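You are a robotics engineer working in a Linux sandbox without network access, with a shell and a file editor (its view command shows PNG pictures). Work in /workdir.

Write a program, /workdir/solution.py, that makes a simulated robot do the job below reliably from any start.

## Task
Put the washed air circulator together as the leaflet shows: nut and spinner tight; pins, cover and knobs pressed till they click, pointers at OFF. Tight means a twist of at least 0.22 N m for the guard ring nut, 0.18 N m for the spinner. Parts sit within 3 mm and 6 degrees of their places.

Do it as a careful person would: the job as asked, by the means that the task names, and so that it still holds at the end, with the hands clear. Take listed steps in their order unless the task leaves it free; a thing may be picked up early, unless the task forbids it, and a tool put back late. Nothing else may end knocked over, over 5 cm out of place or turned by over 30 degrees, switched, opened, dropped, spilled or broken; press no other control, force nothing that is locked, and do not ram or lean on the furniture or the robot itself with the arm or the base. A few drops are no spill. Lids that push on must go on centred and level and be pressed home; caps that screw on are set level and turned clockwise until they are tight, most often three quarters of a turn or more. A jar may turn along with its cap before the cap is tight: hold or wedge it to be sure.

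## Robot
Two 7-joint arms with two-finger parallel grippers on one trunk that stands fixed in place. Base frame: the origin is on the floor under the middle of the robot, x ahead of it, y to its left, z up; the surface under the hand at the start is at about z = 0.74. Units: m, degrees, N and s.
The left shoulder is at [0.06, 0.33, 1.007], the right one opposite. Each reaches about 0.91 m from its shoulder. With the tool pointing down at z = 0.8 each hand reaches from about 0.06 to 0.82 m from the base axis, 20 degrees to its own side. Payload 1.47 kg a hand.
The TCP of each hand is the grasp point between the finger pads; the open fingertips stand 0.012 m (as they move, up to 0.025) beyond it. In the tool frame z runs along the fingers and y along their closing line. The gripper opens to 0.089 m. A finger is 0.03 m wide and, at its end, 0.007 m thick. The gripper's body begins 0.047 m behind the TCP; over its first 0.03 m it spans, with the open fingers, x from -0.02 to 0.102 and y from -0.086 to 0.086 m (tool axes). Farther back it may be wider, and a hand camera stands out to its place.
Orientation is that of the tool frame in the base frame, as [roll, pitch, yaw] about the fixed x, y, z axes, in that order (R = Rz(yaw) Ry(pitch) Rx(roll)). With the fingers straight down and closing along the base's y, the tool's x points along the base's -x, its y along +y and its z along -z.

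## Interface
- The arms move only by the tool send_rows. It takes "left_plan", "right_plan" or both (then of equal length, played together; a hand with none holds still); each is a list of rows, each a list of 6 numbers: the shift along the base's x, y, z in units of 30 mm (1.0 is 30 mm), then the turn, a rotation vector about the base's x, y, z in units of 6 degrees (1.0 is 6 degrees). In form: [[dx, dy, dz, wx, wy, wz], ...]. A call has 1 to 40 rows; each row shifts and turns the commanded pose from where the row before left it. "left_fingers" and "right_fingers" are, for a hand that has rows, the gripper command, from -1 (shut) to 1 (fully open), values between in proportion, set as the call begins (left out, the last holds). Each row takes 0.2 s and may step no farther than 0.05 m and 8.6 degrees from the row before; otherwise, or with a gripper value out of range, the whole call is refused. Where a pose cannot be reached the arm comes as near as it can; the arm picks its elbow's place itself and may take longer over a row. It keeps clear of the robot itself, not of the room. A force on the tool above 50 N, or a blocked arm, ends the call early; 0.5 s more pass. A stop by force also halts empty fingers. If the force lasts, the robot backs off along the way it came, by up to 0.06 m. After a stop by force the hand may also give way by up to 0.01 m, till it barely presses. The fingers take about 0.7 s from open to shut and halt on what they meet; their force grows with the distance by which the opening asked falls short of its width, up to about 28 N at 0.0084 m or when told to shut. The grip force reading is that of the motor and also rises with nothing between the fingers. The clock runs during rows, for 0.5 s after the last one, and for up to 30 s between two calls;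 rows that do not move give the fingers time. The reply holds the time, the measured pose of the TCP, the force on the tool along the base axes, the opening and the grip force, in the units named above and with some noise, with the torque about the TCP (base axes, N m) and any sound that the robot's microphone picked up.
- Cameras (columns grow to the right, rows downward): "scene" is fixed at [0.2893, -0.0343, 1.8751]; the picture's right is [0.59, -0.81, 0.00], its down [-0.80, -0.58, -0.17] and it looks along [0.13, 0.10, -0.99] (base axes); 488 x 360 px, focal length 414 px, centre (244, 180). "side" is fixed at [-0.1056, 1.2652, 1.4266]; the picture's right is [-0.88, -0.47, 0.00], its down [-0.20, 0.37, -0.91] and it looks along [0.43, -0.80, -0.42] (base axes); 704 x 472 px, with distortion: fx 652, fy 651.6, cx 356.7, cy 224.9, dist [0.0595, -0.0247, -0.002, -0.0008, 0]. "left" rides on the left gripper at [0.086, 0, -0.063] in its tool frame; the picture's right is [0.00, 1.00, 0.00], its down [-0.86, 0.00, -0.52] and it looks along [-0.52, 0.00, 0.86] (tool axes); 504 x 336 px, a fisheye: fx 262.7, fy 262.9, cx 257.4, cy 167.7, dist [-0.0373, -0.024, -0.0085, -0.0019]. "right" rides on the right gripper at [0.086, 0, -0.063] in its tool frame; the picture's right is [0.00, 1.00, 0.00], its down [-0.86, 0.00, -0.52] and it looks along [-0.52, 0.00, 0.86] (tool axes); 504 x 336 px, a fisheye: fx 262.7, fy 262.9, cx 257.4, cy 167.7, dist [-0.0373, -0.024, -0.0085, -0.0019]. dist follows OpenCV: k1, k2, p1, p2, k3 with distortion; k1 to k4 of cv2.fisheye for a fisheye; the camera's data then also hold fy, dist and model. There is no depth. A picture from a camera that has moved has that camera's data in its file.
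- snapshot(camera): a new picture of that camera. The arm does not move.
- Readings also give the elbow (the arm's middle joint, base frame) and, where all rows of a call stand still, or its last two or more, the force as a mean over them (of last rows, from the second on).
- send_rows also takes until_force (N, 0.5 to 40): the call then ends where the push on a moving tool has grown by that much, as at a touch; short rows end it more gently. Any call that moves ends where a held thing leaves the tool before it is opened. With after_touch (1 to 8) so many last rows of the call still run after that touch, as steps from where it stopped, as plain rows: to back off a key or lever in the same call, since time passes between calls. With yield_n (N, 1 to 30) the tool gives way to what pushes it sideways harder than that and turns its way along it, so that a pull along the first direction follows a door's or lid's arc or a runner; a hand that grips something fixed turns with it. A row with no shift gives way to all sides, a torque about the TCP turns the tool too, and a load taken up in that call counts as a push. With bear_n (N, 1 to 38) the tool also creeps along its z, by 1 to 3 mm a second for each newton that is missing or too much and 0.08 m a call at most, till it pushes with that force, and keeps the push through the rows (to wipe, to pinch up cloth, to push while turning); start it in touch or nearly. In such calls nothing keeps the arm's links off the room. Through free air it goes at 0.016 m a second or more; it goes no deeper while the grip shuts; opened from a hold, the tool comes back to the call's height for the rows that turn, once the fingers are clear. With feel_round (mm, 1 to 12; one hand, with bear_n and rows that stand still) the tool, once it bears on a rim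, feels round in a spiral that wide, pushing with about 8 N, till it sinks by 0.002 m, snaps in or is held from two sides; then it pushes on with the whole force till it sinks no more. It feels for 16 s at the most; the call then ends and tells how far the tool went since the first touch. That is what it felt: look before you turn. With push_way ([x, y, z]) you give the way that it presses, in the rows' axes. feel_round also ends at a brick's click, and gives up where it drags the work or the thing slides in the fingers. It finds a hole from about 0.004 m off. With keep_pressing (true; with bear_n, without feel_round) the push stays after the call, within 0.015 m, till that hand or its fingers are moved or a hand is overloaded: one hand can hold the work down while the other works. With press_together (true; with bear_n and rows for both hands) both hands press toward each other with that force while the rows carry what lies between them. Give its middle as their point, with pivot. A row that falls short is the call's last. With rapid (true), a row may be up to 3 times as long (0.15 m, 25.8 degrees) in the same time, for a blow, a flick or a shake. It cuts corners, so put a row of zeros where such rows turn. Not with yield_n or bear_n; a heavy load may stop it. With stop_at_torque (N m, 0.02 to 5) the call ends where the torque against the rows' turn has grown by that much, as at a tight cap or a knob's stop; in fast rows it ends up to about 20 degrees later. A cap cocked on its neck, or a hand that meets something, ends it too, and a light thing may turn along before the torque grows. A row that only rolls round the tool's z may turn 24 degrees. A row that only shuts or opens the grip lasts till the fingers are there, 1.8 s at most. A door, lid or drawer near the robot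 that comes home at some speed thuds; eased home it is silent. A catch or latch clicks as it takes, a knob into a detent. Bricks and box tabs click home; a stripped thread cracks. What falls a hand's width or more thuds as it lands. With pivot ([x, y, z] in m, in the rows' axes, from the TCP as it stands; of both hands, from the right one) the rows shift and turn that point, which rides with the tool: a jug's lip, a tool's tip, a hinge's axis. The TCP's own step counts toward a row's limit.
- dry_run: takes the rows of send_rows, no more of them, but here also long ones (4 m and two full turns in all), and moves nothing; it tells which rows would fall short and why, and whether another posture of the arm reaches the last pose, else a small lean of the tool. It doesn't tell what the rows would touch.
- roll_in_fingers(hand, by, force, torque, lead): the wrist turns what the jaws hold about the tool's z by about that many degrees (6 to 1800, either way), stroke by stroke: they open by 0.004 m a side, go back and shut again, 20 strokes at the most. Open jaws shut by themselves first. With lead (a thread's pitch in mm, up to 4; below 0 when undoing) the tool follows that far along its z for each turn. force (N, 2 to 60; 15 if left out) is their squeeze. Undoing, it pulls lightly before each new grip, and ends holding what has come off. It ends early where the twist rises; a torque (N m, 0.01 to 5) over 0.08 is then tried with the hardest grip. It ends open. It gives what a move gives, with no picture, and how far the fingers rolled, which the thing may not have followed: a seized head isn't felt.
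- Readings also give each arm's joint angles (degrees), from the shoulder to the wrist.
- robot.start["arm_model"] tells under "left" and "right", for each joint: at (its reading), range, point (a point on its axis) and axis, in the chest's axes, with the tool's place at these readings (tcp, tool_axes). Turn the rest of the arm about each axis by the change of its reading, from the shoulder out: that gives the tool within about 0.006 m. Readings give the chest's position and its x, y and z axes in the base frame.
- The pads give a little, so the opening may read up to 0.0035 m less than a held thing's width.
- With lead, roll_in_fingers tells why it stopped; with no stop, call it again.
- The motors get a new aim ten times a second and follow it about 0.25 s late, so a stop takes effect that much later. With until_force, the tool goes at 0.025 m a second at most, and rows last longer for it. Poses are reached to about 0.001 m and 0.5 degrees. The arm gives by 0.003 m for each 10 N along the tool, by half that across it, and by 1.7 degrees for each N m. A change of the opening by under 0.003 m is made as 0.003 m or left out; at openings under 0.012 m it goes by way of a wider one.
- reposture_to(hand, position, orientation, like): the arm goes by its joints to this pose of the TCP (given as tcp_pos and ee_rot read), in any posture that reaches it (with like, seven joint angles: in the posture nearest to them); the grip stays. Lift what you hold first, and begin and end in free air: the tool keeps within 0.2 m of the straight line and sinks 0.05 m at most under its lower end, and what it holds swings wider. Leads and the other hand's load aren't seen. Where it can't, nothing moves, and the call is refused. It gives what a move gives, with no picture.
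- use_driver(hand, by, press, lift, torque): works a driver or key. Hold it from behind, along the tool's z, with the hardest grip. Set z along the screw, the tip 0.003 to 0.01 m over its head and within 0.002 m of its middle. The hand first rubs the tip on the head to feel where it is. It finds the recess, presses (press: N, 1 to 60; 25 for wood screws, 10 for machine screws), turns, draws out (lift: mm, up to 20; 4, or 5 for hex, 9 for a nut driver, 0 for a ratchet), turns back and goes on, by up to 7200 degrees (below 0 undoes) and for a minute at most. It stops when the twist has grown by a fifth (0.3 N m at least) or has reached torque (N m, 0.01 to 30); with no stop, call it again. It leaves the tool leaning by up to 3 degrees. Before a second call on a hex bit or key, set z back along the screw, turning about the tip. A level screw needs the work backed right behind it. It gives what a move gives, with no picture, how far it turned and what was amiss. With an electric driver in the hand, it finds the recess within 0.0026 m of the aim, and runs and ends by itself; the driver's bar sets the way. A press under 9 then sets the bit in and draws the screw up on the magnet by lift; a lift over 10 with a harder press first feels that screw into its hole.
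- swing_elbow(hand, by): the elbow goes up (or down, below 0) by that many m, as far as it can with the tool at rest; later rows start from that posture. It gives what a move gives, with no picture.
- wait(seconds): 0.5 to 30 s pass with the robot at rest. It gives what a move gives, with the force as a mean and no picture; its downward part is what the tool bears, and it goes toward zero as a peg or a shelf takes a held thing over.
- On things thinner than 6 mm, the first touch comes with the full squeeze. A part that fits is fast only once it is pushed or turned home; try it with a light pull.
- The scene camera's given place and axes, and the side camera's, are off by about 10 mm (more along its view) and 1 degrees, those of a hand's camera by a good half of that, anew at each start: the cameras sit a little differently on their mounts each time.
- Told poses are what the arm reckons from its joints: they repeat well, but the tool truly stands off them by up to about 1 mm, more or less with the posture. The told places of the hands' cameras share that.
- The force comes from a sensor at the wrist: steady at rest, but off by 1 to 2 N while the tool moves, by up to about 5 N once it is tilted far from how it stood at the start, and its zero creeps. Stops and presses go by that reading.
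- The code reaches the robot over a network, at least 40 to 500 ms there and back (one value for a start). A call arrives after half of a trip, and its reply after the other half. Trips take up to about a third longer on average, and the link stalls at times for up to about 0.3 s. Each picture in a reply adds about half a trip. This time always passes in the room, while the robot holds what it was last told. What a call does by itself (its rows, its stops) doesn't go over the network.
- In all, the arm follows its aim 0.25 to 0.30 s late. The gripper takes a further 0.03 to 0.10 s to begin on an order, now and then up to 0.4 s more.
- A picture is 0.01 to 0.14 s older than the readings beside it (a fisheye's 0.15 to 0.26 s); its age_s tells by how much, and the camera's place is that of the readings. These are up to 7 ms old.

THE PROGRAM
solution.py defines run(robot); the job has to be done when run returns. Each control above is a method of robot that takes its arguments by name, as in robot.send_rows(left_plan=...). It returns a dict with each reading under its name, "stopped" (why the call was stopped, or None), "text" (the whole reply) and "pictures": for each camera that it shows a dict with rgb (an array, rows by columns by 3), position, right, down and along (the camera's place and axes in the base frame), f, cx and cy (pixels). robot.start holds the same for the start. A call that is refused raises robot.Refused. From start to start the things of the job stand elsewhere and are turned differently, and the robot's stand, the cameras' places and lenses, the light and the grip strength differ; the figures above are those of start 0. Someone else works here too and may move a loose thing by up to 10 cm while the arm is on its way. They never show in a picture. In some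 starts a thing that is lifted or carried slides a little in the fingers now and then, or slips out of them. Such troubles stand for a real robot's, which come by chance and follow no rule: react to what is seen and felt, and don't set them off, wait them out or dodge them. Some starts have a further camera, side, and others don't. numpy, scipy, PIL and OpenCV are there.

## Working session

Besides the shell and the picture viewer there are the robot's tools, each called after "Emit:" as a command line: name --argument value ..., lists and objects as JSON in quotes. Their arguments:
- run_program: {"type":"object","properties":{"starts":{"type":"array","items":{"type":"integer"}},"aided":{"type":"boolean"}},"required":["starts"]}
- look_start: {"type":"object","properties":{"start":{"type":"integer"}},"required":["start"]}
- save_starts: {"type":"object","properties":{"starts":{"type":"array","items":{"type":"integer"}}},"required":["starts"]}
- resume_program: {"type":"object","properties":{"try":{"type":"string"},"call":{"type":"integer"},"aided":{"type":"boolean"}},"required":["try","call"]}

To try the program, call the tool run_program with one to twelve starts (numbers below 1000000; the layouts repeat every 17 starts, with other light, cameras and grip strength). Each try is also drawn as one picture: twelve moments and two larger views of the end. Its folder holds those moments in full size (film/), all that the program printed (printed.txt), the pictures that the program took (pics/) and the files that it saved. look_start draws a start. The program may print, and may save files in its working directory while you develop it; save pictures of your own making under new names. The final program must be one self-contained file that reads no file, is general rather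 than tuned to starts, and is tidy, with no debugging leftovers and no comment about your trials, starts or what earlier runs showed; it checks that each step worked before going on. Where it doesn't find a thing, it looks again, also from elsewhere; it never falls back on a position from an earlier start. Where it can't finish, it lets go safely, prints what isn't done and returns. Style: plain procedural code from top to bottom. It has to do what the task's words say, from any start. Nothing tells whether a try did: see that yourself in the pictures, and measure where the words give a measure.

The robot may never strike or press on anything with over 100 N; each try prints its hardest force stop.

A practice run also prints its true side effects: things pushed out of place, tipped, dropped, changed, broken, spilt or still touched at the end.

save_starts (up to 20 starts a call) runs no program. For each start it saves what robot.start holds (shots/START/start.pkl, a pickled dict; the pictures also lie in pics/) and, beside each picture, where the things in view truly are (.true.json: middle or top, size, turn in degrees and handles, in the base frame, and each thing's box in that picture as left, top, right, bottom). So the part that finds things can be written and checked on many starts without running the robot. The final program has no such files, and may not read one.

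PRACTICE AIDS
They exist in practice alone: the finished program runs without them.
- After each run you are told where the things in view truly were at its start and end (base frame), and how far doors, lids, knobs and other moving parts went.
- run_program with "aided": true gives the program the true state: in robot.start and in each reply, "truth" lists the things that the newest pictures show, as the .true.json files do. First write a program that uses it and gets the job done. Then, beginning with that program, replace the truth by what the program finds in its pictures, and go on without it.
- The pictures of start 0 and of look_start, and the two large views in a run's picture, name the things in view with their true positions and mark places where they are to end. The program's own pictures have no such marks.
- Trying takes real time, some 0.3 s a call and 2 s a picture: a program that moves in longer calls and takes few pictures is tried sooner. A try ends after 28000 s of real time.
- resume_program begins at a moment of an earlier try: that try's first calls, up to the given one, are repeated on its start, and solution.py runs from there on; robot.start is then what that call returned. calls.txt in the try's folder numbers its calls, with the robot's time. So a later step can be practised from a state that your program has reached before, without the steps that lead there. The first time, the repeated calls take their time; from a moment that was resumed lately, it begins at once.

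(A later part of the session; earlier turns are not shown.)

```bash
cd /workdir; cat src/h_survey.py src/i_handle.py
```

```text
# ---------------------------------------------------------------- looking the table over

PARTS = ['rear guard', 'front guard', 'impeller', 'cover', 'spinner', 'knob 1', 'knob 2', 'nut', 'pin 1', 'pin 2', 'pin 3']
HEAD = 0.020 * UP


def on_body(x=0.0, y=0.0, z=0.0):
    return where['body'] @ upright(x, y, z)


def on_bench(x=0.0, y=0.0, z=0.0):
    return link['bench'] @ upright(x, y, z)


def half(frame):
    """The hand on whose half of the table a frame lies."""
    return HANDS[int(apply(inverse(link['bench']), frame[:3, 3])[1] < 0)]


def best_spot(shape, views, around, reach, play):
    """Where on the table a large thing fits best in any of the views, and the share of its edges that agree."""
    fits = [fit(shape, frame, [view], play, (14, 9, 6, 4, 3, 2)) + (score,)
            for view in views for frame, score in spots(view, shape, around, reach, 0.005)[:8]]
    frame, share, _ = max(fits, key=lambda found: found[1] + found[2], default=(around, 0, 0))
    return upright(*frame[:2, 3], TABLE, heading(frame[:3, 0])), share


def find_body():
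    """Finds the body from where the hands stand, or else from a few other places."""
    views = [view_of(hand, link['robot'].start['pictures'][hand]) for hand in HANDS]
    for place in ((0.5, 0.15), (0.6, 0.3), (0.42, 0.25), (0.62, 0.15), None):
        frame, share = best_spot('body', views, upright(0.6, 0.05, TABLE), 0.32, LOOSE)
        if share > 0.65:
            where['body'] = link['bench'] = frame
            return
        if place:
            frame = tool_frame([*place, 1.08, 0, 20])
            reposture('left', frame, posture('left', frame)[1])
            views = [snap('left')]
    raise Setback('the body is not to be seen')


def calibrate(hand):
    """Looks at the body from all round, to learn where it stands and how the hand's camera is mounted."""
    call_on(hand)
    point = on_body(-0.03, 0, 0.06)[:3, 3]
    way = np.sign(reading(hand, 'joint angles')[6]) * SIDE[hand] or 1
    views = [look(hand, point, 0.23, way * turn, lean) for turn, lean in ((125, -5), (65, 25), (0, 45), (0, 10), (-65, 25), (-125, -5))]
    frame = best_spot('body', views[3:4], where['body'], 0.12, LOOSE)[0]
    frame, share = fit('body', frame, views, FLAT, (20, 14, 9, 6, 4, 3, 2, 2), calibrate=True)
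    if share < 0.5:
        mount[hand] = np.zeros(6)
        raise Setback(f'the {hand} camera does not agree with the shape of the body')
    where['body'] = frame
    if length((frame - link['bench'])[:3, 3]) < 0.03:
        link['bench'] = frame


def lying(frame, tilt=0):
    """The frame of a pin whose head lies at the origin of an upright frame, with its stem along -x and raised by the tilt."""
    return frame @ nudge([0.007, 0, 0, 0, np.radians(90 + tilt), 0]) @ upright(-0.007, 0, -0.027)


def stands(frame):
    return frame[2, 2] > 0.8


def hidden(view, shape, frame):
    """Whether a part at this frame would be inside or behind a known thing, the leaflet or the wall."""
    middle = apply(frame, BULK[shape][0][1] * 0.75 * UP)
    way = eye(view)[:3, 3] - middle
    line = middle + np.arange(0, 0.3, 0.006)[:, None] * way / length(way)
    skip = [name for name in where if kind(name) in ('tray', 'socket')]
    return clearance(np.vstack([line, np.r_[middle[:2], TRAY_FLOOR + 0.002]]), skip).min() < 0.001


def refit(name, frame, views, windows=(6, 4, 3, 2)):
    """Fits a thing that rests on the table or a tray."""
    if 'guard' in name:
        return max((fit(name, frame @ upright(yaw=yaw), views, FLAT, windows) for yaw in (0, 4, -4, 8, -8, 12, -12)), key=lambda found: found[1])
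    if stands(frame):
        return fit(name, frame, views, SLIDE, windows)
    return fit(name, frame, views, (0.01, 0.01, 0, 0, 0, 0.3), windows, upright(*apply(frame, HEAD)))


def read_pointer(frame, view):
    """A knob's frame from its white pointer, and the share of the pointer's edges that agree."""
    return fit('pointer', turned(view, 'knob', frame), [view], (0.004, 0.004, 0, 0, 0, 0.3), (5, 3, 2, 2))


def sightings(shape, views, around):
    """Where loose things of a shape show in the views, the surest first."""
    found = []
    for view in views:
        spotted = [frame for frame, score in spots(view, shape, around, 0.24) if score > 0.45 and apply(inverse(link['bench']), frame[:3, 3])[0] > -0.22]
        for frame in [frame for frame in spotted[:40] if not hidden(view, shape, frame)][:6]:
            ray = frame[:3, 3] - eye(view)[:3, 3]
            frame = turned(view, shape, upright(*(ray * (floor(frame[:3, 3]) - frame[2, 3]) / ray[2])) @ frame)
            found.append(refit(shape, lying(frame) if shape == 'pin' else frame, [view]) + (view,))
        if shape == 'pin':
            found += [refit(shape, raised(frame, 0.003), [view], (2, 2)) + (view,) for name, frame in where.items() if kind(name) == 'socket']
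    return sorted((sighting for sighting in found if sighting[1] > 0.45), key=lambda sighting: -sighting[1])


def survey(hand, variant=0):
    """Looks over the hand's half of the table and notes where the loose parts lie."""
    call_on(hand)
    side, turn = SIDE[hand], (0, 35, -35)[variant % 3]
    points = [on_bench(-0.07, side * y, 0.01)[:3, 3] for y in ((0.30,) if hand == 'left' and not variant else (0.17, 0.36))]
    views = [look(hand, point, 0.30, turn, 25) for point in points]
    around, tray = on_bench(-0.02, side * 0.25), f'tray {HANDS.index(hand)}'
    frame, share = best_spot('tray', views, around, 0.12, FLAT)
    if share > 0.4:
        where[tray] = fit('tray', frame, views, FLAT, (3, 2))[0]
        for number, at in enumerate(SOCKETS if hand == 'right' else []):
            where[f'socket {number}'] = where[tray] @ upright(*at, 0.004)
    for name in set(PARTS) - fixed:
        if name in where and half(where[name]) == hand:
            del where[name]
    for shape in dict.fromkeys(map(kind, PARTS)):
        names = [name for name in PARTS if kind(name) == shape and name not in where]
        for frame, _, view in sightings(shape, views, raised(around, 0.004)) if names else []:
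            if names and not hidden(view, shape, frame):
                where[names.pop(0)] = frame


def take_stock(hand):
    """The first survey of a half of the table, from another side after each setback."""
    survey(hand, link['setbacks'])
    if hand == 'right' and 'tray 1' not in where:
        raise Setback('the tray with the sockets is not to be seen')


def find(name):
    """Surveys the table until the part shows, unless it sits on the body."""
    if name in fixed:
        return
    hand = half(where[name]) if name in where else 'right'
    for variant in range(6):
        survey(hand, variant // 2)
        if name in where:
            return
        hand = other(hand)
    raise Setback(f'the {kind(name)} is not to be seen')


def two_views(hand, height):
    """Pictures of the assembly from two sides."""
    call_on(hand)
    point = on_body(-0.01, 0, height)[:3, 3]
    way = np.sign(reading(hand, 'joint angles')[6]) * -SIDE[hand] or 1
    return [look(hand, point, 0.22, way * turn, 45) for turn in (45, -45)]


def locate(hand):
    """Learns anew where the assembly stands, as this arm and its camera reckon it."""
    name = next(name for name in ('front guard', 'rear guard', 'body') if name in fixed)
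    views, old = two_views(hand, 0.06 if name == 'body' else 0.13), where[name]
    places = [old] + [frame for frame, _ in spots(views[0], name, old, 0.11, 0.005)[:2]]
    frame, share, enough = old, 0, 0.55 - 0.07 * sum(kind(part) == 'pin' for part in fixed) - 0.04 * min(link['setbacks'], 2)
    for guess in [place @ upright(yaw=yaw) for place in places for yaw in (0, -6, 6, -12, 12, -18, -24)]:
        if share < 0.55:
            found = fit(name.replace('rear guard', 'rim'), guess, views, (0.02, 0.02, 0.002, 0, 0, 0.2), (12, 8, 5, 3, 2))
            frame, share = found if found[1] > share else (frame, share)
    if share < enough:
        raise Setback(f'the {name} is not where it was')
    change = raised(frame, (old - frame)[2, 3]) @ inverse(old)
    for part in fixed:
        where[part] = change @ where[part]


# ---------------------------------------------------------------- choosing how to take a part

# A part's width in the jaws, their gap on the way down, and how high over its foot their tips end.
GRIPS = {'knob': (0.0268, 0.040, 0.005), 'nut': (0.049, 0.062, 0.002), 'spinner': (0.029, 0.042, 0.004),
         'impeller': (0.038, 0.050, 0.0165), 'cover': (0.042, 0.055, 0.0085), 'pin': (0.014, 0.022, 0.017),
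         'rear guard': (0.0075, 0.022, 0.032), 'front guard': (0.0412, 0.056, 0.044)}
DICE = np.random.default_rng(0)


def tips_at(point, side, lean, width, offset):
    """The tool frame with the lowest edge of the fingertips at the point's height, and their `offset` along x over it."""
    frame = tool_frame([0, 0, 0, side, lean])
    tips = apply(frame, [(x, 0, fingertip(width)) for x in (offset, -0.015, 0.015)])
    return upright(*(point - np.r_[tips[0, :2], tips[1:, 2].min()])) @ frame


def upright_grips(shape):
    """Tool frames, in a standing part's frame, that take it from above."""
    width, _, low = GRIPS[shape]
    if shape == 'rear guard':
        return np.array([tips_at(0.086 * toward(at) + low * UP, at + turn, 0, width, 0)
                         for at in (135, 120, 150, 105, 225, 240, 210, 255) for turn in (-90, 90)])
    ways = [(low, lean, max(-lean / 2000, -0.012)) for lean in (0, 8, 16, 24, 32, 40)]
    if shape == 'pin':
        ways = [(low - 0.001, lean, min(-0.012, -lean / 3200)) for lean in range(0, 41, 8)]
        ways += [(low - lean / 2200, lean, 0.011) for lean in (0, 8, 16)]
    return np.array([tips_at(height * UP, side, lean, width, offset) for side in range(0, 360, 15) for height, lean, offset in ways])


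def crowding(frames, width, gap, skip, step=0.005):
    """How closely the hand comes to things as it shuts in each tool frame; from 1 on it is too close."""
    points = np.vstack([hand_points(gap, step), finger_points(width, step)])
    return np.maximum(0.005 - clearance(apply(frames, points), skip, True).min(-1), 0) / 0.005


def burden(*costs):
    return sum(np.where(cost > 1, 5 * cost, cost ** 2) for cost in costs)


def whim(count=None):
    """Chance costs that grow with the setbacks, so that a grip that failed is not tried over and over."""
    return DICE.uniform(-0.15, 0.15, count) * min(link['setbacks'], 3)


def choose(name, grips, seats, hands=HANDS):
    """The cost, hand, grip and seat that are easiest both where the part lies and where it goes."""
    best, (width, gap, _) = (40, None, None, None), GRIPS[kind(name)]
    crowded = crowding(where[name] @ grips, width, gap, [name])
    leans = abs(tool_pose(where[name] @ grips)[:, 4])
    for hand in hands:
        costs = burden(strain(hand, where[name] @ grips), crowded) + leans / 60 + whim(len(grips))
        for number in np.argsort(costs, kind='stable'):
            if costs[number] >= best[0]:
                break
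            ends = costs[number] + burden(strain(hand, seats @ grips[number]))
            hopeful = np.argsort(ends, kind='stable')[:8]
            if ends[hopeful[0]] < best[0]:
                totals = ends[hopeful] + burden(crowding(seats[hopeful] @ grips[number], width, gap, [name]))
                if totals.min() < best[0]:
                    best = totals.min(), hand, grips[number], seats[hopeful[totals.argmin()]]
    return best


def all_round(seat):
    return np.array([seat @ upright(yaw=yaw) for yaw in range(0, 360, 15)])


# ---------------------------------------------------------------- working by touch

STIFFNESS = 2500


def settle(hand, frame):
    """Brings the tool to a frame in free air and takes the force there as its zero."""
    aim[hand], link['idle'] = tool(hand), reading(hand, 'wrist_force')
    if glide(hand, frame, step=0.01, turn=4, rest=2, until_force=6) or length(push(hand)) > 4:
        raise Setback(f'the {hand} hand met something')
    link['idle'] = reading(hand, 'wrist_force')


def push(hand):
    return reading(hand, 'wrist_force') - link['idle']


def bear_down(hand, goal, limit=3.5, step=0.002):
    """Steps the tool down to a frame, giving way sideways, until it bears with the limit or something clicks.

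    Returns how far above the frame it is.
    """
    for _ in range(60):
        off, force = (tool(hand) - goal)[:3, 3], push(hand)
        if off[2] < 0.0004 or force[2] > limit or link['clicked']:
            break
        touching = length(force) > 1.5
        sideways = force[:2] / STIFFNESS if touching else -0.6 * off[:2]
        down = min(step, (limit + 2.5 - force[2]) / STIFFNESS if touching else off[2])
        if follow(hand, [upright(*sideways, -down) @ aim[hand]] * 2):
            raise Setback(f'the {hand} hand was stopped: {link["reply"]["stopped"]}')
    return (tool(hand) - goal)[2, 3]


def sweep(hand, frame, step=0.02):
    """Moves the tool straight to a frame through free air."""
    if glide(hand, frame, step) and link['reply']['stopped']:
        raise Setback(f'the {hand} hand was stopped: {link["reply"]["stopped"]}')


def lift(hand, height):
    sweep(hand, raised(aim[hand], height), 0.006)


def load(hand):
    """The frame of the part in the hand."""
    return tool(hand) @ held[hand][1]


def holds(hand):
    return hand in held and reading(hand, 'opening') > 0.35 * GRIPS[kind(held[hand][0])][0]


def regard(hand, resting=False):
    """Looks how the part sits in the fingers: where it rests it can only have been shifted, later it can slide down."""
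    name, frame, view = held[hand][0], load(hand), snap(hand)
    about = frame @ upright(yaw=heading((inverse(frame) @ tool(hand))[:3, 1]) - 90)
    about[:3, 3] = apply(tool(hand), 0.02 * UP)
    play = (0.004, 0.002, 0, 0, 0, 0) if resting else (0, 0.0015, 0.01, 0, 0, 0)
    if resting and not stands(frame):
        play = (0, 0.002, 0.004, 0.2, 0, 0)
    if 'guard' in name:
        play = (0.004, 0.002, 0.004, 0.03, 0.03, 0.05)
    guesses = [raised(frame, -slide) @ upright(yaw=yaw) for slide in ([0] if resting else [0, 0.004, 0.008])
               for yaw in ([0, 5, -5, 10, -10] if name == 'front guard' else [0])]
    frame, share = max((fit(kind(name).replace('knob', 'pointer'), guess, [view], play, (7, 4, 3, 2), about) for guess in guesses),
                       key=lambda found: found[1])
    if not holds(hand):
        raise Setback(f'the {kind(name)} has left the fingers')
    sight = (frame - eye(view))[:3, 3]
    slid = (load(hand) - frame)[2, 3] * length(sight[:2]) / length(sight) > 0.0005
    if share > 0.25 and (resting or slid or 'guard' in name):
        held[hand] = name, inverse(tool(hand)) @ frame


def grasp(hand, name, frame, width, slack=0.003, step=0.004):
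    """Lets the open fingers down round a part, to a tool frame, and shuts them."""
    settle(hand, raised(frame, 0.022))
    if bear_down(hand, frame, 3, step) > slack:
        raise Setback(f'the fingers met something beside the {kind(name)}')
    if abs(fingers(hand, 0) - width) > 0.003:
        raise Setback(f'the fingers did not close on the {kind(name)}')
    held[hand] = name, inverse(tool(hand)) @ where[name]


def confirm(name, view):
    """Checks in a close view that a loose part is still where it was seen, and notes its exact place."""
    frame, share = refit(name, where[name], [view], (10, 6, 4, 3, 2))
    if kind(name) == 'knob':
        frame, share = read_pointer(frame if share > 0.45 else where[name], view)
    if share < 0.28 or length((frame - where[name])[:3, 3]) > 0.008:
        raise Setback(f'the {kind(name)} is not where it was')
    where[name] = frame


def pick(hand, name, grip):
    width, gap, _ = GRIPS[kind(name)]
    call_on(hand)
    fingers(hand, gap)
    travel(hand, raised(where[name] @ grip, 0.045))
    confirm(name, snap(hand))
    grasp(hand, name, where[name] @ grip, width)
    regard(hand, resting=True)
    lift(hand, 0.03)


def caught(hand):
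    """Whether the held part, eased off what it rests on, is stopped both ways sideways, as in a hole."""
    middle, places = raised(tool(hand), 0.001), []
    for way in (-1, 1, 0):
        follow(hand, [middle @ upright(y=0.002 * way)] * 3)
        places.append(tool(hand)[:3, 3])
    return length(places[0] - places[1]) < 0.002


# Where to try, one after the other, till a part finds its hole.
PROBES = [upright(*radius * toward(angle)) for radius, count in ((0, 1), (0.0012, 6), (0.0024, 12))
          for angle in np.arange(count) * 360 / count + radius * 25000]


def probe(hand, seat, limit):
    """Eases the held part off what it rests on, moves it over a seat and lets it down. Returns how far it sank."""
    goal, level = raised(seat, -0.002) @ inverse(held[hand][1]), tool(hand)[2, 3]
    for frame in (aim[hand], goal):
        if glide(hand, raised(frame, level + 0.001 - frame[2, 3]), rest=1):
            raise Setback(f'the {hand} hand was stopped: {link["reply"]["stopped"]}')
    bear_down(hand, goal, limit, 0.0025)
    return level - tool(hand)[2, 3]


def insert(hand, seat, depth, slack=0.002):
    """Lets the held part down onto a seat that it enters by `depth`, trying round about if it catches."""
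    name = held[hand][0]
    travel(hand, raised(seat, depth + 0.012) @ inverse(held[hand][1]))
    regard(hand)
    settle(hand, raised(seat, depth + 0.003) @ inverse(held[hand][1]))
    for number, shift in enumerate(PROBES):
        dropped = probe(hand, shift @ seat, 3.5) > 0.7 * depth and number > 0
        if (load(hand) - seat)[2, 3] > slack and (number == 0 or 'guard' in name):
            regard(hand)
        proud = (load(hand) - seat)[2, 3]
        if proud <= slack:
            return
        if proud < 0.009 and 'guard' not in name and (dropped or (number % 6 == 0 and caught(hand))):
            bear_down(hand, raised(tool(hand), -0.003))
            held[hand] = name, inverse(tool(hand)) @ raised(load(hand), (seat - load(hand))[2, 3])
            return
    raise Setback(f'the {kind(name)} did not go into its place')


def let_go(hand, place=None):
    """Takes the load off the part, notes its place, opens the fingers a little and draws them up."""
    name = held[hand][0]
    follow(hand, [upright(*(tool(hand) - aim[hand])[:3, 3]) @ aim[hand]] * 2)
    where[name] = load(hand) if place is None else place
    del held[hand]
    fingers(hand, reading(hand, 'opening') + 0.008)
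    lift(hand, 0.03)


def push_home(hand, spot):
    """Pushes ever harder with the spot of the tool that touches, keeping it in place and then rocking it, until something clicks."""
    place = apply(tool(hand), spot)
    for shift in PROBES[:1] * 12 + PROBES[1:7] * 2:
        back = apply(shift, place) - apply(tool(hand), spot) + push(hand) / STIFFNESS
        down = np.clip((29 - push(hand)[2]) / STIFFNESS, -0.003, 0.003)
        if follow(hand, [upright(*back[:2], -down) @ aim[hand]] * 2) or link['clicked']:
            return
    follow(hand, [aim[hand]] * 15, bear_n=38, push_way=[0, 0, -1])


def press(name):
    """Looks that a part sits on its place and presses straight down on it with the shut fingertips until it clicks."""
    top = BULK[kind(name)][0][1] * UP
    ways = [(0, 0), (0, 0.011), (0, -0.011)] + [(lean, -0.0145) for lean in (8, 16, 24, 32, 40)]
    options = np.array([tips_at(apply(where[name], top), side, lean, 0, offset) for lean, offset in ways for side in range(0, 360, 15)])
    crowded = burden(crowding(options, 0, 0, [name])) + abs(tool_pose(options)[:, 4]) / 40
    costs = np.array([burden(strain(hand, options)) + crowded for hand in HANDS])
    hand, frame = HANDS[costs.min(1).argmin()], options[costs.min(0).argmin()]
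    call_on(hand)
    seen, share = fit(name, where[name], [look(hand, apply(where[name], top), 0.16, 0, 36)])
    if share < 0.3:
        forget(name)
        raise Setback(f'the {kind(name)} is not on its place')
    frame = upright(*(seen - where[name])[:3, 3]) @ frame
    fingers(hand, 0)
    travel(hand, raised(frame, 0.02))
    settle(hand, raised(frame, 0.008))
    start = aim[hand]
    if bear_down(hand, raised(frame, -0.01)) > 0.001 and not link['clicked']:
        push_home(hand, apply(inverse(frame), apply(seen, top)))
    glide(hand, raised(start, 0.015), step=0.008)
    if not link['clicked']:
        raise Setback(f'the {kind(name)} did not click')


def screwed(frame, point, pitch, first, last, step):
    """Tool frames that follow a thread clockwise about an upright axis through the point, from one angle to another."""
    angles = np.linspace(first, last, int(abs(last - first) / step) + 2)
    return [upright(*point, -angle) @ upright(*-point) @ raised(frame, -pitch * angle / 360) for angle in angles]


def wrench(hand, point, pitch, torque, idle):
    """Turns on in small steps and tells whether the twist has come to lie well over the torque."""
    twists = []
    while len(twists) < 20 and (len(twists) < 3 or max(twists[-2:]) > 0.08):
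        follow(hand, screwed(aim[hand], point, pitch, 0, 1.2, 2)[1:] * 2)
        twists.append(reading(hand, 'torque')[2] - idle)
        if twists[-1] > 1.85 * torque or sum(twist > 1.3 * torque for twist in twists) > 3:
            return True
    return False


def tighten(name, pitch, low, torque):
    """Turns a part down its six turns of thread, stroke by stroke and the last one slowly, until it is tight."""
    hand, (width, gap, _) = 'left', GRIPS[name]
    locate(hand)
    point = on_body(z=low)[:3, 3]
    for lean, swing in ((0, 264), (5, 140), (8, 120), (12, 100), (16, 90), (22, 80)):
        start = tips_at(point, bearing(hand, point) + swing / 2, lean, width, -0.0005 * lean)
        if strain(hand, np.array(screwed(start, point, pitch, 0, swing, 10))).max() < 0.95:
            break
    step = 8 if lean else 12
    fingers(hand, gap)
    travel(hand, raised(start, 0.03))
    settle(hand, raised(start, 0.02))
    if bear_down(hand, start, 4, 0.004) > 0.002:
        raise Setback(f'the fingers met something beside the {name}')
    while turns[name] < 3600:
        idle = reading(hand, 'torque')[2]
        if abs(fingers(hand, 0) - width) > 0.003:
            if not turns[name]:
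                forget(name)
            raise Setback(f'the fingers did not close on the {name}')
        quick = np.clip(2040 - turns[name], 0, swing)
        stroke = screwed(start, point, pitch, 0, quick, step)[1:] + screwed(start, point, pitch, quick, swing, 2.5)[1:]
        tight = follow(hand, stroke, stop_at_torque=0.12) and wrench(hand, point, pitch, torque, idle)
        fingers(hand, gap)
        done = (tool_pose(start)[3] - tool_pose(tool(hand))[3] + 20) % 360 - 20
        turns[name] += done
        if tight and turns[name] < 1500:
            raise Setback(f'the {name} binds before it is down')
        if tight:
            return lift(hand, 0.03)
        follow(hand, screwed(start, point, pitch, done, 0, step) + [start])
    del turns[name]
    raise Setback(f'the {name} does not get tight')
```

```bash
cd /workdir; cat src/j_pins.py src/j_turn.py src/k_job.py
```

```text
# ---------------------------------------------------------------- the pins

PINS = [name for name in PARTS if kind(name) == 'pin']


def sockets():
    return [frame for name, frame in where.items() if kind(name) == 'socket']


def pin_hand(name):
    return 'left' if where[name][1, 3] > 0.15 else 'right'


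def pin_from(name, views):
    """How a pin lies or stands where its head was seen, and the share of its edges that agree."""
    head = apply(where[name], HEAD)
    guesses = [lying(upright(*head[:2], floor(head), yaw)) for yaw in range(0, 360, 30)]
    guesses += [raised(frame, 0.003) for frame in sockets() if length((frame[:3, 3] - head)[:2]) < 0.02]
    fits = [max((refit(name, guess, views, (8, 5, 3, 2)) for guess in guesses), key=lambda found: found[1])]
    frame = fits[0][0]
    if not stands(frame) and clearance(apply(frame, np.outer([0, 0.004, 0.008], UP)), PINS).min() < 0.002:
        fits += [refit(name, lying(bed(frame), tilt), views, (8, 5, 3, 2)) for tilt in (8, 14, 20, 26)]
    return max(fits, key=lambda found: found[1])


def study_pins(name):
    """Looks closely at a pin, and at the sockets and other pins that lie near it."""
    hand = pin_hand(name)
    call_on(hand)
    point = apply(where[name], HEAD)
    views = [look(hand, point, 0.17, turn, lean) for turn, lean in ((55, 0), (-55, 0), (0, 30))]
    for socket in [thing for thing in where if kind(thing) == 'socket' and length(where[thing][:3, 3] - point) < 0.1]:
        frame, share = fit('socket', where[socket], views, SLIDE, (5, 3, 2))
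        if share > 0.5:
            where[socket] = frame
    for near in [pin for pin in PINS if pin in set(where) - fixed and length(apply(where[pin], HEAD) - point) < 0.07]:
        frame, share = pin_from(near, views)
        if share > 0.4:
            where[near] = frame
        elif near == name:
            del where[name]
            raise Setback('the pin is not where it was')


def bed(frame):
    """The upright frame on the floor under a lying pin's head, with the stem along its -x."""
    head = apply(frame, HEAD)
    return upright(*head[:2], floor(head), heading(frame[:3, 2]))


def slanted_grips():
    """Tool frames, in a lying pin's frame, that take its head from so far behind that it can be turned upright."""
    grips = [tips_at(np.array([0.002, 0, 0.0015]), 180, lean, 0.014, -0.015) for lean in (57, 62, 52)]
    return inverse(lying(np.eye(4))) @ np.array(grips)


# Ways to pinch a lying pin: across its head, end to end, and by the head's two faces above the stem. Each has the hand's turn
# from the pin's axis, the width, the two spots to be pressed, how far askew the hand may be, how far the fingertips may go
# past the spots, and the cost of a poor hold.
PINCHES = [(turn + flip, width, np.array(spots), skew, depths, risk) for turn, width, spots, skew, depths, risk in (
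    (0, 0.014, [(0, -0.007, 0.02), (0, 0.007, 0.02)], 25, (0.0015, 0.008), 0),
    (90, 0.027, [(0, 0, 0), (0, 0, 0.027)], 42, (0.0015, 0.008), 0),
    (90, 0.014, [(-0.006, 0, 0.013), (-0.006, 0, 0.027)], 25, (0.002, 0.003), 0.8)) for flip in (0, 180)]


def pin_grips(settings, hand, name, turn, width, spots):
    """Costs, tool frames and gaps of grips on a lying pin; in a narrow place only a corner of the pads gets round it.

    The settings are the hand's skew and lean, how far the spots lie in from the pads' tips and off their middle,
    and how far along the head it is taken.
    """
    pin, (skew, lean, deep, offset, along) = where[name], settings
    spots = apply(pin, spots + np.outer(along * (turn % 180 == 0), UP)[:, None])
    frames = tool_frame(np.c_[spots.mean(1), heading(pin[:3, 2]) + turn + skew, lean])
    corners = [(0, side * radius, z) for side in (-1, 1) for radius, z in ((0.003, 0.027 - width), (0.007, 0.013), (0.007, 0.027))]
    across = apply(inverse(frames) @ pin, corners)[..., 1]
    frames[:, :3, 3] = apply(frames, np.c_[-offset, (across.max(1) + across.min(1)) / 2, deep - fingertip(width)][:, None])[:, 0]
    gaps, on_pad, shut = np.ptp(across, axis=1) + 0.004, apply(inverse(frames), spots), finger_points(width, 0.003)
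    points = apply(frames, shut + np.sign(shut * [0, 1, 0]) * (gaps - width)[:, None, None] / 2)
    margins = [np.minimum(0.015 - abs(on_pad[..., 0]), fingertip(width) - on_pad[..., 2]).min(1),
               clearance(np.hstack([points, apply(frames, shut)]), fixed | {name}).min(1),
               3 * (points[..., 2].min(1) - bed(pin)[2, 3]),
               clearance(apply(frames, hand_points(width, 0.03)[len(finger_points(width, 0.03)):]), [name], True).min(1)]
    costs = (np.maximum(1 - np.array(margins) / 0.0045, 0) ** 2).sum(0) + 0.7 * np.clip(1 - margins[1] / 0.001, 0, 1)
    return costs + 0.3 * burden(strain(hand, frames)) + abs(skew) / 100 + abs(lean) / 300, frames, gaps


def any_grip(hand, name):
    """The tool frame, width, gap and depth that get round a lying pin best, whichever way it then sits in the fingers."""
    options = []
    for *pinch, skew, depths, risk in PINCHES[:6 if where[name][2, 2] > -0.05 else 4]:
        bounds = [(-skew, skew), (-30, 56), depths, (-0.0135, 0.0135), (-0.005, 0.005)]
        best = differential_evolution(lambda settings: pin_grips(settings, hand, name, *pinch)[0], bounds, maxiter=25, popsize=20,
                                      seed=DICE, polish=False, updating='deferred', vectorized=True)
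        costs, frames, gaps = pin_grips(best.x[:, None], hand, name, *pinch)
        options.append((costs[0] + risk + whim(), frames[0], pinch[1], gaps[0], best.x[2]))
    return min(options, key=lambda option: option[0])[1:]


def lay_out(name):
    """Takes a lying pin from wherever it is and lays it in the open, with its stem pointing away from the right arm."""
    hand = pin_hand(name)
    frame, width, gap, depth = any_grip(hand, name)
    grip, slanted = inverse(lying(bed(where[name]))) @ frame, slanted_grips()[0]
    points = [apply(where['tray 1'], (x, y, 0.004)) for x in (-0.03, 0.02, 0.07) for y in (-0.07, 0, 0.07)]
    turns_off = np.array([0, 15, -15, 30, -30, 60, -60, 90, -90, 135, -135, 180])
    spots = np.array([lying(upright(*point, bearing('right', point) + 180 + turn)) for point in points for turn in turns_off])
    costs = 3 * burden(strain(hand, spots @ grip), crowding(spots @ grip, width, width + 0.02, [name]))
    costs += np.minimum(burden(strain('right', spots @ slanted), crowding(spots @ slanted, 0.014, 0.04, [name])), 5)
    costs += np.tile(abs(turns_off), len(points)) / 36
    hopeful = np.argsort(costs)[:25]
    ways = [tool_frame(route(hand, tool_pose(frame), tool_pose(spot @ grip), 0.83)[1]) for spot in spots[hopeful]]
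    spot = spots[hopeful[np.argmin(costs[hopeful] + [burden(strain(hand, way).max()) for way in ways])]]
    call_on(hand)
    fingers(hand, gap)
    travel(hand, raised(frame, 0.04))
    grasp(hand, name, frame, width, max(depth, 0.002), 0.002)
    if glide(hand, raised(aim[hand], 0.005), step=0.002, rest=2) or push(hand)[2] < -1.2:
        glide(hand, frame, step=0.002)
        let_go(hand)
        raise Setback('the pin does not come free')
    lift(hand, 0.025)
    travel(hand, raised(spot @ grip, 0.025))
    settle(hand, raised(spot @ grip, 0.012))
    bear_down(hand, raised(spot @ grip, 0.002), 2)
    let_go(hand, spot)


def stand_up(name):
    """Stands a lying pin in the first free socket that is handy."""
    taken = [frame[:3, 3] for pin, frame in where.items() if pin in PINS and stands(frame)]
    free = [all_round(raised(frame, 0.010)) for frame in sockets() if all(length(frame[:3, 3] - point) > 0.015 for point in taken)]
    for _ in range(3):
        cost, hand, grip, seat = min((choose(name, slanted_grips(), seats, ['right']) for seats in free), key=lambda way: max(way[0], 2.5))
        if cost < 3.2 and where[name][2, 2] > -0.05:
            pick(hand, name, grip)
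            insert(hand, seat, 0.006, 0.0025)
            return let_go(hand, raised(seat, -0.007))
        lay_out(name)
        study_pins(name)
    raise Setback('the pin does not come to lie in the open')


def next_pin(name):
    """Gives the name to the handiest loose pin: one that stands, else the one with most room round it."""
    find(name)
    ring = 0.02 * toward(np.arange(0, 360, 30.0))
    best = max((pin for pin in PINS if pin in where and pin not in fixed),
               key=lambda pin: stands(where[pin]) + np.minimum(clearance(apply(where[pin], HEAD) + ring, [pin]), 0.01).mean())
    where[best], where[name] = where[name], where[best]


# ---------------------------------------------------------------- an impeller that has fallen on its face

def upside_down(name):
    """Whether the blades, seen from above, sweep the wrong way round. Turns the impeller's frame to one of them."""
    hand, angles = half(where[name]), np.arange(0, 360, 3.0)
    call_on(hand)
    view = look(hand, apply(where[name], 0.013 * UP), 0.22, 0, 31)
    confirm(name, view)
    rings = apply(where[name], np.multiply.outer([0.04, 0.068], toward(angles)) + 0.013 * UP)
    inner, outer = shade(view, rings, CYAN) @ np.exp(5j * np.radians(angles))
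    where[name] = where[name] @ upright(yaw=np.angle(inner, deg=True) / 5)
    return np.angle(outer / inner, deg=True) < -30


def pass_over(name, giver, grip):
    """Takes the hub with the pads' corners between the blades and holds it out for the other hand, which gets it by its top."""
    taker, (width, gap, _), way = other(giver), GRIPS[name], SIDE[giver]
    by_foot = np.array([tips_at(0.018 * UP, side, 45, width, -0.015) for side in range(-10, 350, 36)])
    frames = where[name] @ by_foot
    pick(giver, name, by_foot[np.argmin(burden(strain(giver, frames), crowding(frames, width, gap, [name])) + whim(len(frames)))])
    travel(giver, tool_frame([0.55, 0.15 * way, 1.05, 60 * way, -60]))
    frames = all_round(load(giver) @ nudge([0, 0, 0.026, np.pi, 0, 0])) @ grip
    frame = frames[frames[:, 2, 0].argmax()]
    fingers(taker, gap)
    travel(taker, frame @ upright(z=-0.1))
    sweep(taker, frame @ upright(z=-0.03))
    glide(taker, frame, step=0.005, rest=2, until_force=3)
    taken = abs(fingers(taker, 0) - width) < 0.003
    empty = giver if taken else taker
    if taken:
        del held[giver]
        held[taker] = name, inverse(tool(taker)) @ frame @ inverse(grip)
    fingers(empty, gap)
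    sweep(empty, aim[empty] @ upright(z=-0.04))
    sweep(taker, frame @ upright(z=-0.1))
    call_on(other(empty))
    if not taken:
        raise Setback('the impeller did not pass from hand to hand')


def fit_turned_over(name, seat, depth):
    giver, grips = half(where[name]), upright_grips(name)
    taker, frames = other(giver), where['body'] @ seat @ grips
    grip = grips[np.argmin(burden(strain(taker, frames), crowding(frames, *GRIPS[name][:2], [name])) + tool_pose(frames)[:, 4] / 60)]
    locate(taker)
    pass_over(name, giver, grip)
    where[name] = where['body'] @ seat
    travel(taker, raised(where[name], depth + 0.012) @ grip)
    regard(taker, resting=True)
    insert(taker, where[name], depth)
    fixed.add(name)
    let_go(taker, where[name])


# ---------------------------------------------------------------- the steps of the leaflet

def bring(name, seats, depth, slack):
    """Takes a part from where it was last seen to one of its seats, given in the body's frame. Returns the hand and the seat."""
    _, hand, grip, seat = choose(name, upright_grips(kind(name)), where['body'] @ seats)
    if not hand:
        raise Setback(f'there is no way to take the {kind(name)}')
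    seat = inverse(where['body']) @ seat
    locate(hand)
    pick(hand, name, grip)
    insert(hand, where['body'] @ seat, depth, slack)
    return hand, where['body'] @ seat


def install(name, seats, depth, slack=0.002):
    hand, seat = bring(name, seats, depth, slack)
    fixed.add(name)
    let_go(hand, seat)


def fit_knob(name):
    seat = upright(*STEMS[int(name[-1]) - 1], 0.028)[None]
    if name not in fixed:
        find(name)
        install(name, seat, 0.010)
    for _ in range(3):
        if link['clicked']:
            return
        view = look(link['hand'], apply(where[name], 0.017 * UP), 0.16, 0, 40)
        frame, share = read_pointer(where[name], view)
        if max(share, fit('knob', where[name], [view])[1]) < 0.35:
            forget(name)
            raise Setback('the knob is not on its stem')
        if share < 0.5 or abs(heading((inverse(where['body']) @ frame)[:3, 0])) < 3:
            return press(name)
        where[name] = frame
        install(name, seat, 0.010)
    raise Setback('the knob does not point at OFF')


def fit_rear_guard(name):
    if name not in fixed:
        find(name)
        install(name, upright(z=0.100)[None], 0.018)
    frame, share = fit(name, where[name], two_views(link['hand'], 0.12), FLAT)
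    if share < 0.4:
        raise Setback('the rear guard is not seen on its place')
    where[name] = frame


def fit_nut(name):
    if name not in turns:
        find(name)
        install(name, all_round(upright(z=0.110)), 0.008)
        turns[name] = 0
    tighten(name, 0.0013, 0.109, 0.22)
    where[name] = on_body(z=0.103)


def fit_impeller(name):
    if name not in fixed:
        find(name)
        if link['setbacks'] and upside_down(name):
            return fit_turned_over(name, upright(z=0.124), 0.037)
        install(name, all_round(upright(z=0.124)), 0.037)


def fit_spinner(name):
    if name not in turns:
        find(name)
        install(name, all_round(upright(z=0.157)), 0.004, 0.0015)
        turns[name] = 0
    tighten(name, 0.0012, 0.155, 0.18)
    where[name] = on_body(z=0.150)


def fit_front_guard(name):
    seat = inverse(where['body']) @ raised(where['rear guard'], 0.036)
    lugs = [(x, y, 0) for x, y in LUGS]
    if name not in fixed:
        find(name)
        install(name, seat[None], 0.005)
    for allowed in (0.0022, 0.0026, 0.003):
        frame, share = refit(name, where[name], two_views(link['hand'], 0.14), (8, 5, 3, 2))
        if share < 0.4:
            raise Setback('the front guard is not seen on its place')
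        where[name] = frame
        if length(apply(frame, lugs) - apply(where['body'] @ seat, lugs)).max() < allowed:
            return
        install(name, seat[None], 0.005)
    raise Setback('the lugs of the guards do not meet')


def work_in(hand, name):
    """Works a pin that is in the front guard's lug on into the rear guard's, moving the loose front guard round about."""
    seat = raised(load(hand), (where['rear guard'] - load(hand))[2, 3] + 0.037)
    for shift in PROBES:
        probe(hand, shift @ seat, 10)
        if (load(hand) - seat)[2, 3] < 0.002:
            bear_down(hand, raised(tool(hand), -0.01), 20, 0.003)
            fixed.add(name)
            return let_go(hand)
    raise Setback('the pin does not go into the rear guard')


def fit_pin(name):
    if name not in fixed:
        next_pin(name)
        study_pins(name)
        if not stands(where[name]):
            stand_up(name)
            study_pins(name)
        if not stands(where[name]):
            raise Setback('the pin does not stand in its socket')
        seat = inverse(where['body']) @ where['front guard'] @ upright(*LUGS[PINS.index(name)], 0.006)
        work_in(bring(name, all_round(seat), 0.003, 0.0015)[0], name)
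    if not link['clicked']:
        press(name)


def fit_cover(name):
    if name not in fixed:
        find(name)
        install(name, all_round(inverse(where['body']) @ raised(where['front guard'], 0.048)), 0.006, 0.004)
    if not link['clicked']:
        press(name)


# ---------------------------------------------------------------- the job

def put_back(hand):
    """Returns the held part to where it was taken."""
    back = where[held[hand][0]] @ inverse(held[hand][1])
    lift(hand, 0.02)
    travel(hand, raised(back, 0.03))
    settle(hand, raised(back, 0.015))
    bear_down(hand, raised(back, -0.004))
    let_go(hand)


def recover():
    """Frees the hand at work after a setback."""
    hand = link['hand']
    if wall_gap(hand, reading(hand, 'joint angles')) < -0.01:
        note(link['robot'].swing_elbow(hand=hand, by=0.1))
    aim.update({either: tool(either) for either in HANDS})
    if holds(hand):
        return put_back(hand)
    if hand in held:
        forget(held.pop(hand)[0])
    if room(hand, aim[hand]) < 0.02:
        fingers(hand, min(reading(hand, 'opening') + 0.006, WIDE))
        lift(hand, 0.03)


def set_down():
    """Lowers a part that is still held onto whatever lies below it, and lets go."""
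    hand = link['hand']
    if holds(hand):
        glide(hand, raised(aim[hand], TABLE - load(hand)[2, 3]), step=0.005, until_force=4)
        let_go(hand)


def persist(step, *arguments, tries=12):
    """Does a step, and after a setback frees the hand and does it again. Tells whether it worked."""
    for attempt in range(tries):
        link['setbacks'] = attempt
        try:
            if attempt:
                recover()
            step(*arguments)
            return True
        except (Setback, link['robot'].Refused) as trouble:
            print(f'Setback: {trouble}')
    return False


def run(robot):
    link.update(robot=robot, hand='left')
    note(robot.start)
    fixed.add('body')
    for hand in HANDS:
        aim[hand], mount[hand] = tool(hand), np.zeros(6)
    persist(leave_wall, tries=1)
    ready = persist(find_body, tries=1) and all(persist(calibrate, hand) and persist(take_stock, hand) for hand in HANDS)
    steps = {'knob 1': fit_knob, 'knob 2': fit_knob, 'rear guard': fit_rear_guard, 'nut': fit_nut, 'impeller': fit_impeller,
             'spinner': fit_spinner, 'front guard': fit_front_guard, **dict.fromkeys(PINS, fit_pin), 'cover': fit_cover}
    for name in list(steps):
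        link['clicked'] = False
        if not (ready and persist(steps[name], name)):
            break
        del steps[name]
    if steps and ready:
        persist(recover, tries=2)
        persist(set_down, tries=1)
    for hand in HANDS if ready else ():
        persist(park, hand, tries=2)
    print('Not done: ' + ', '.join(steps) if steps else 'The air circulator is put together.')
```

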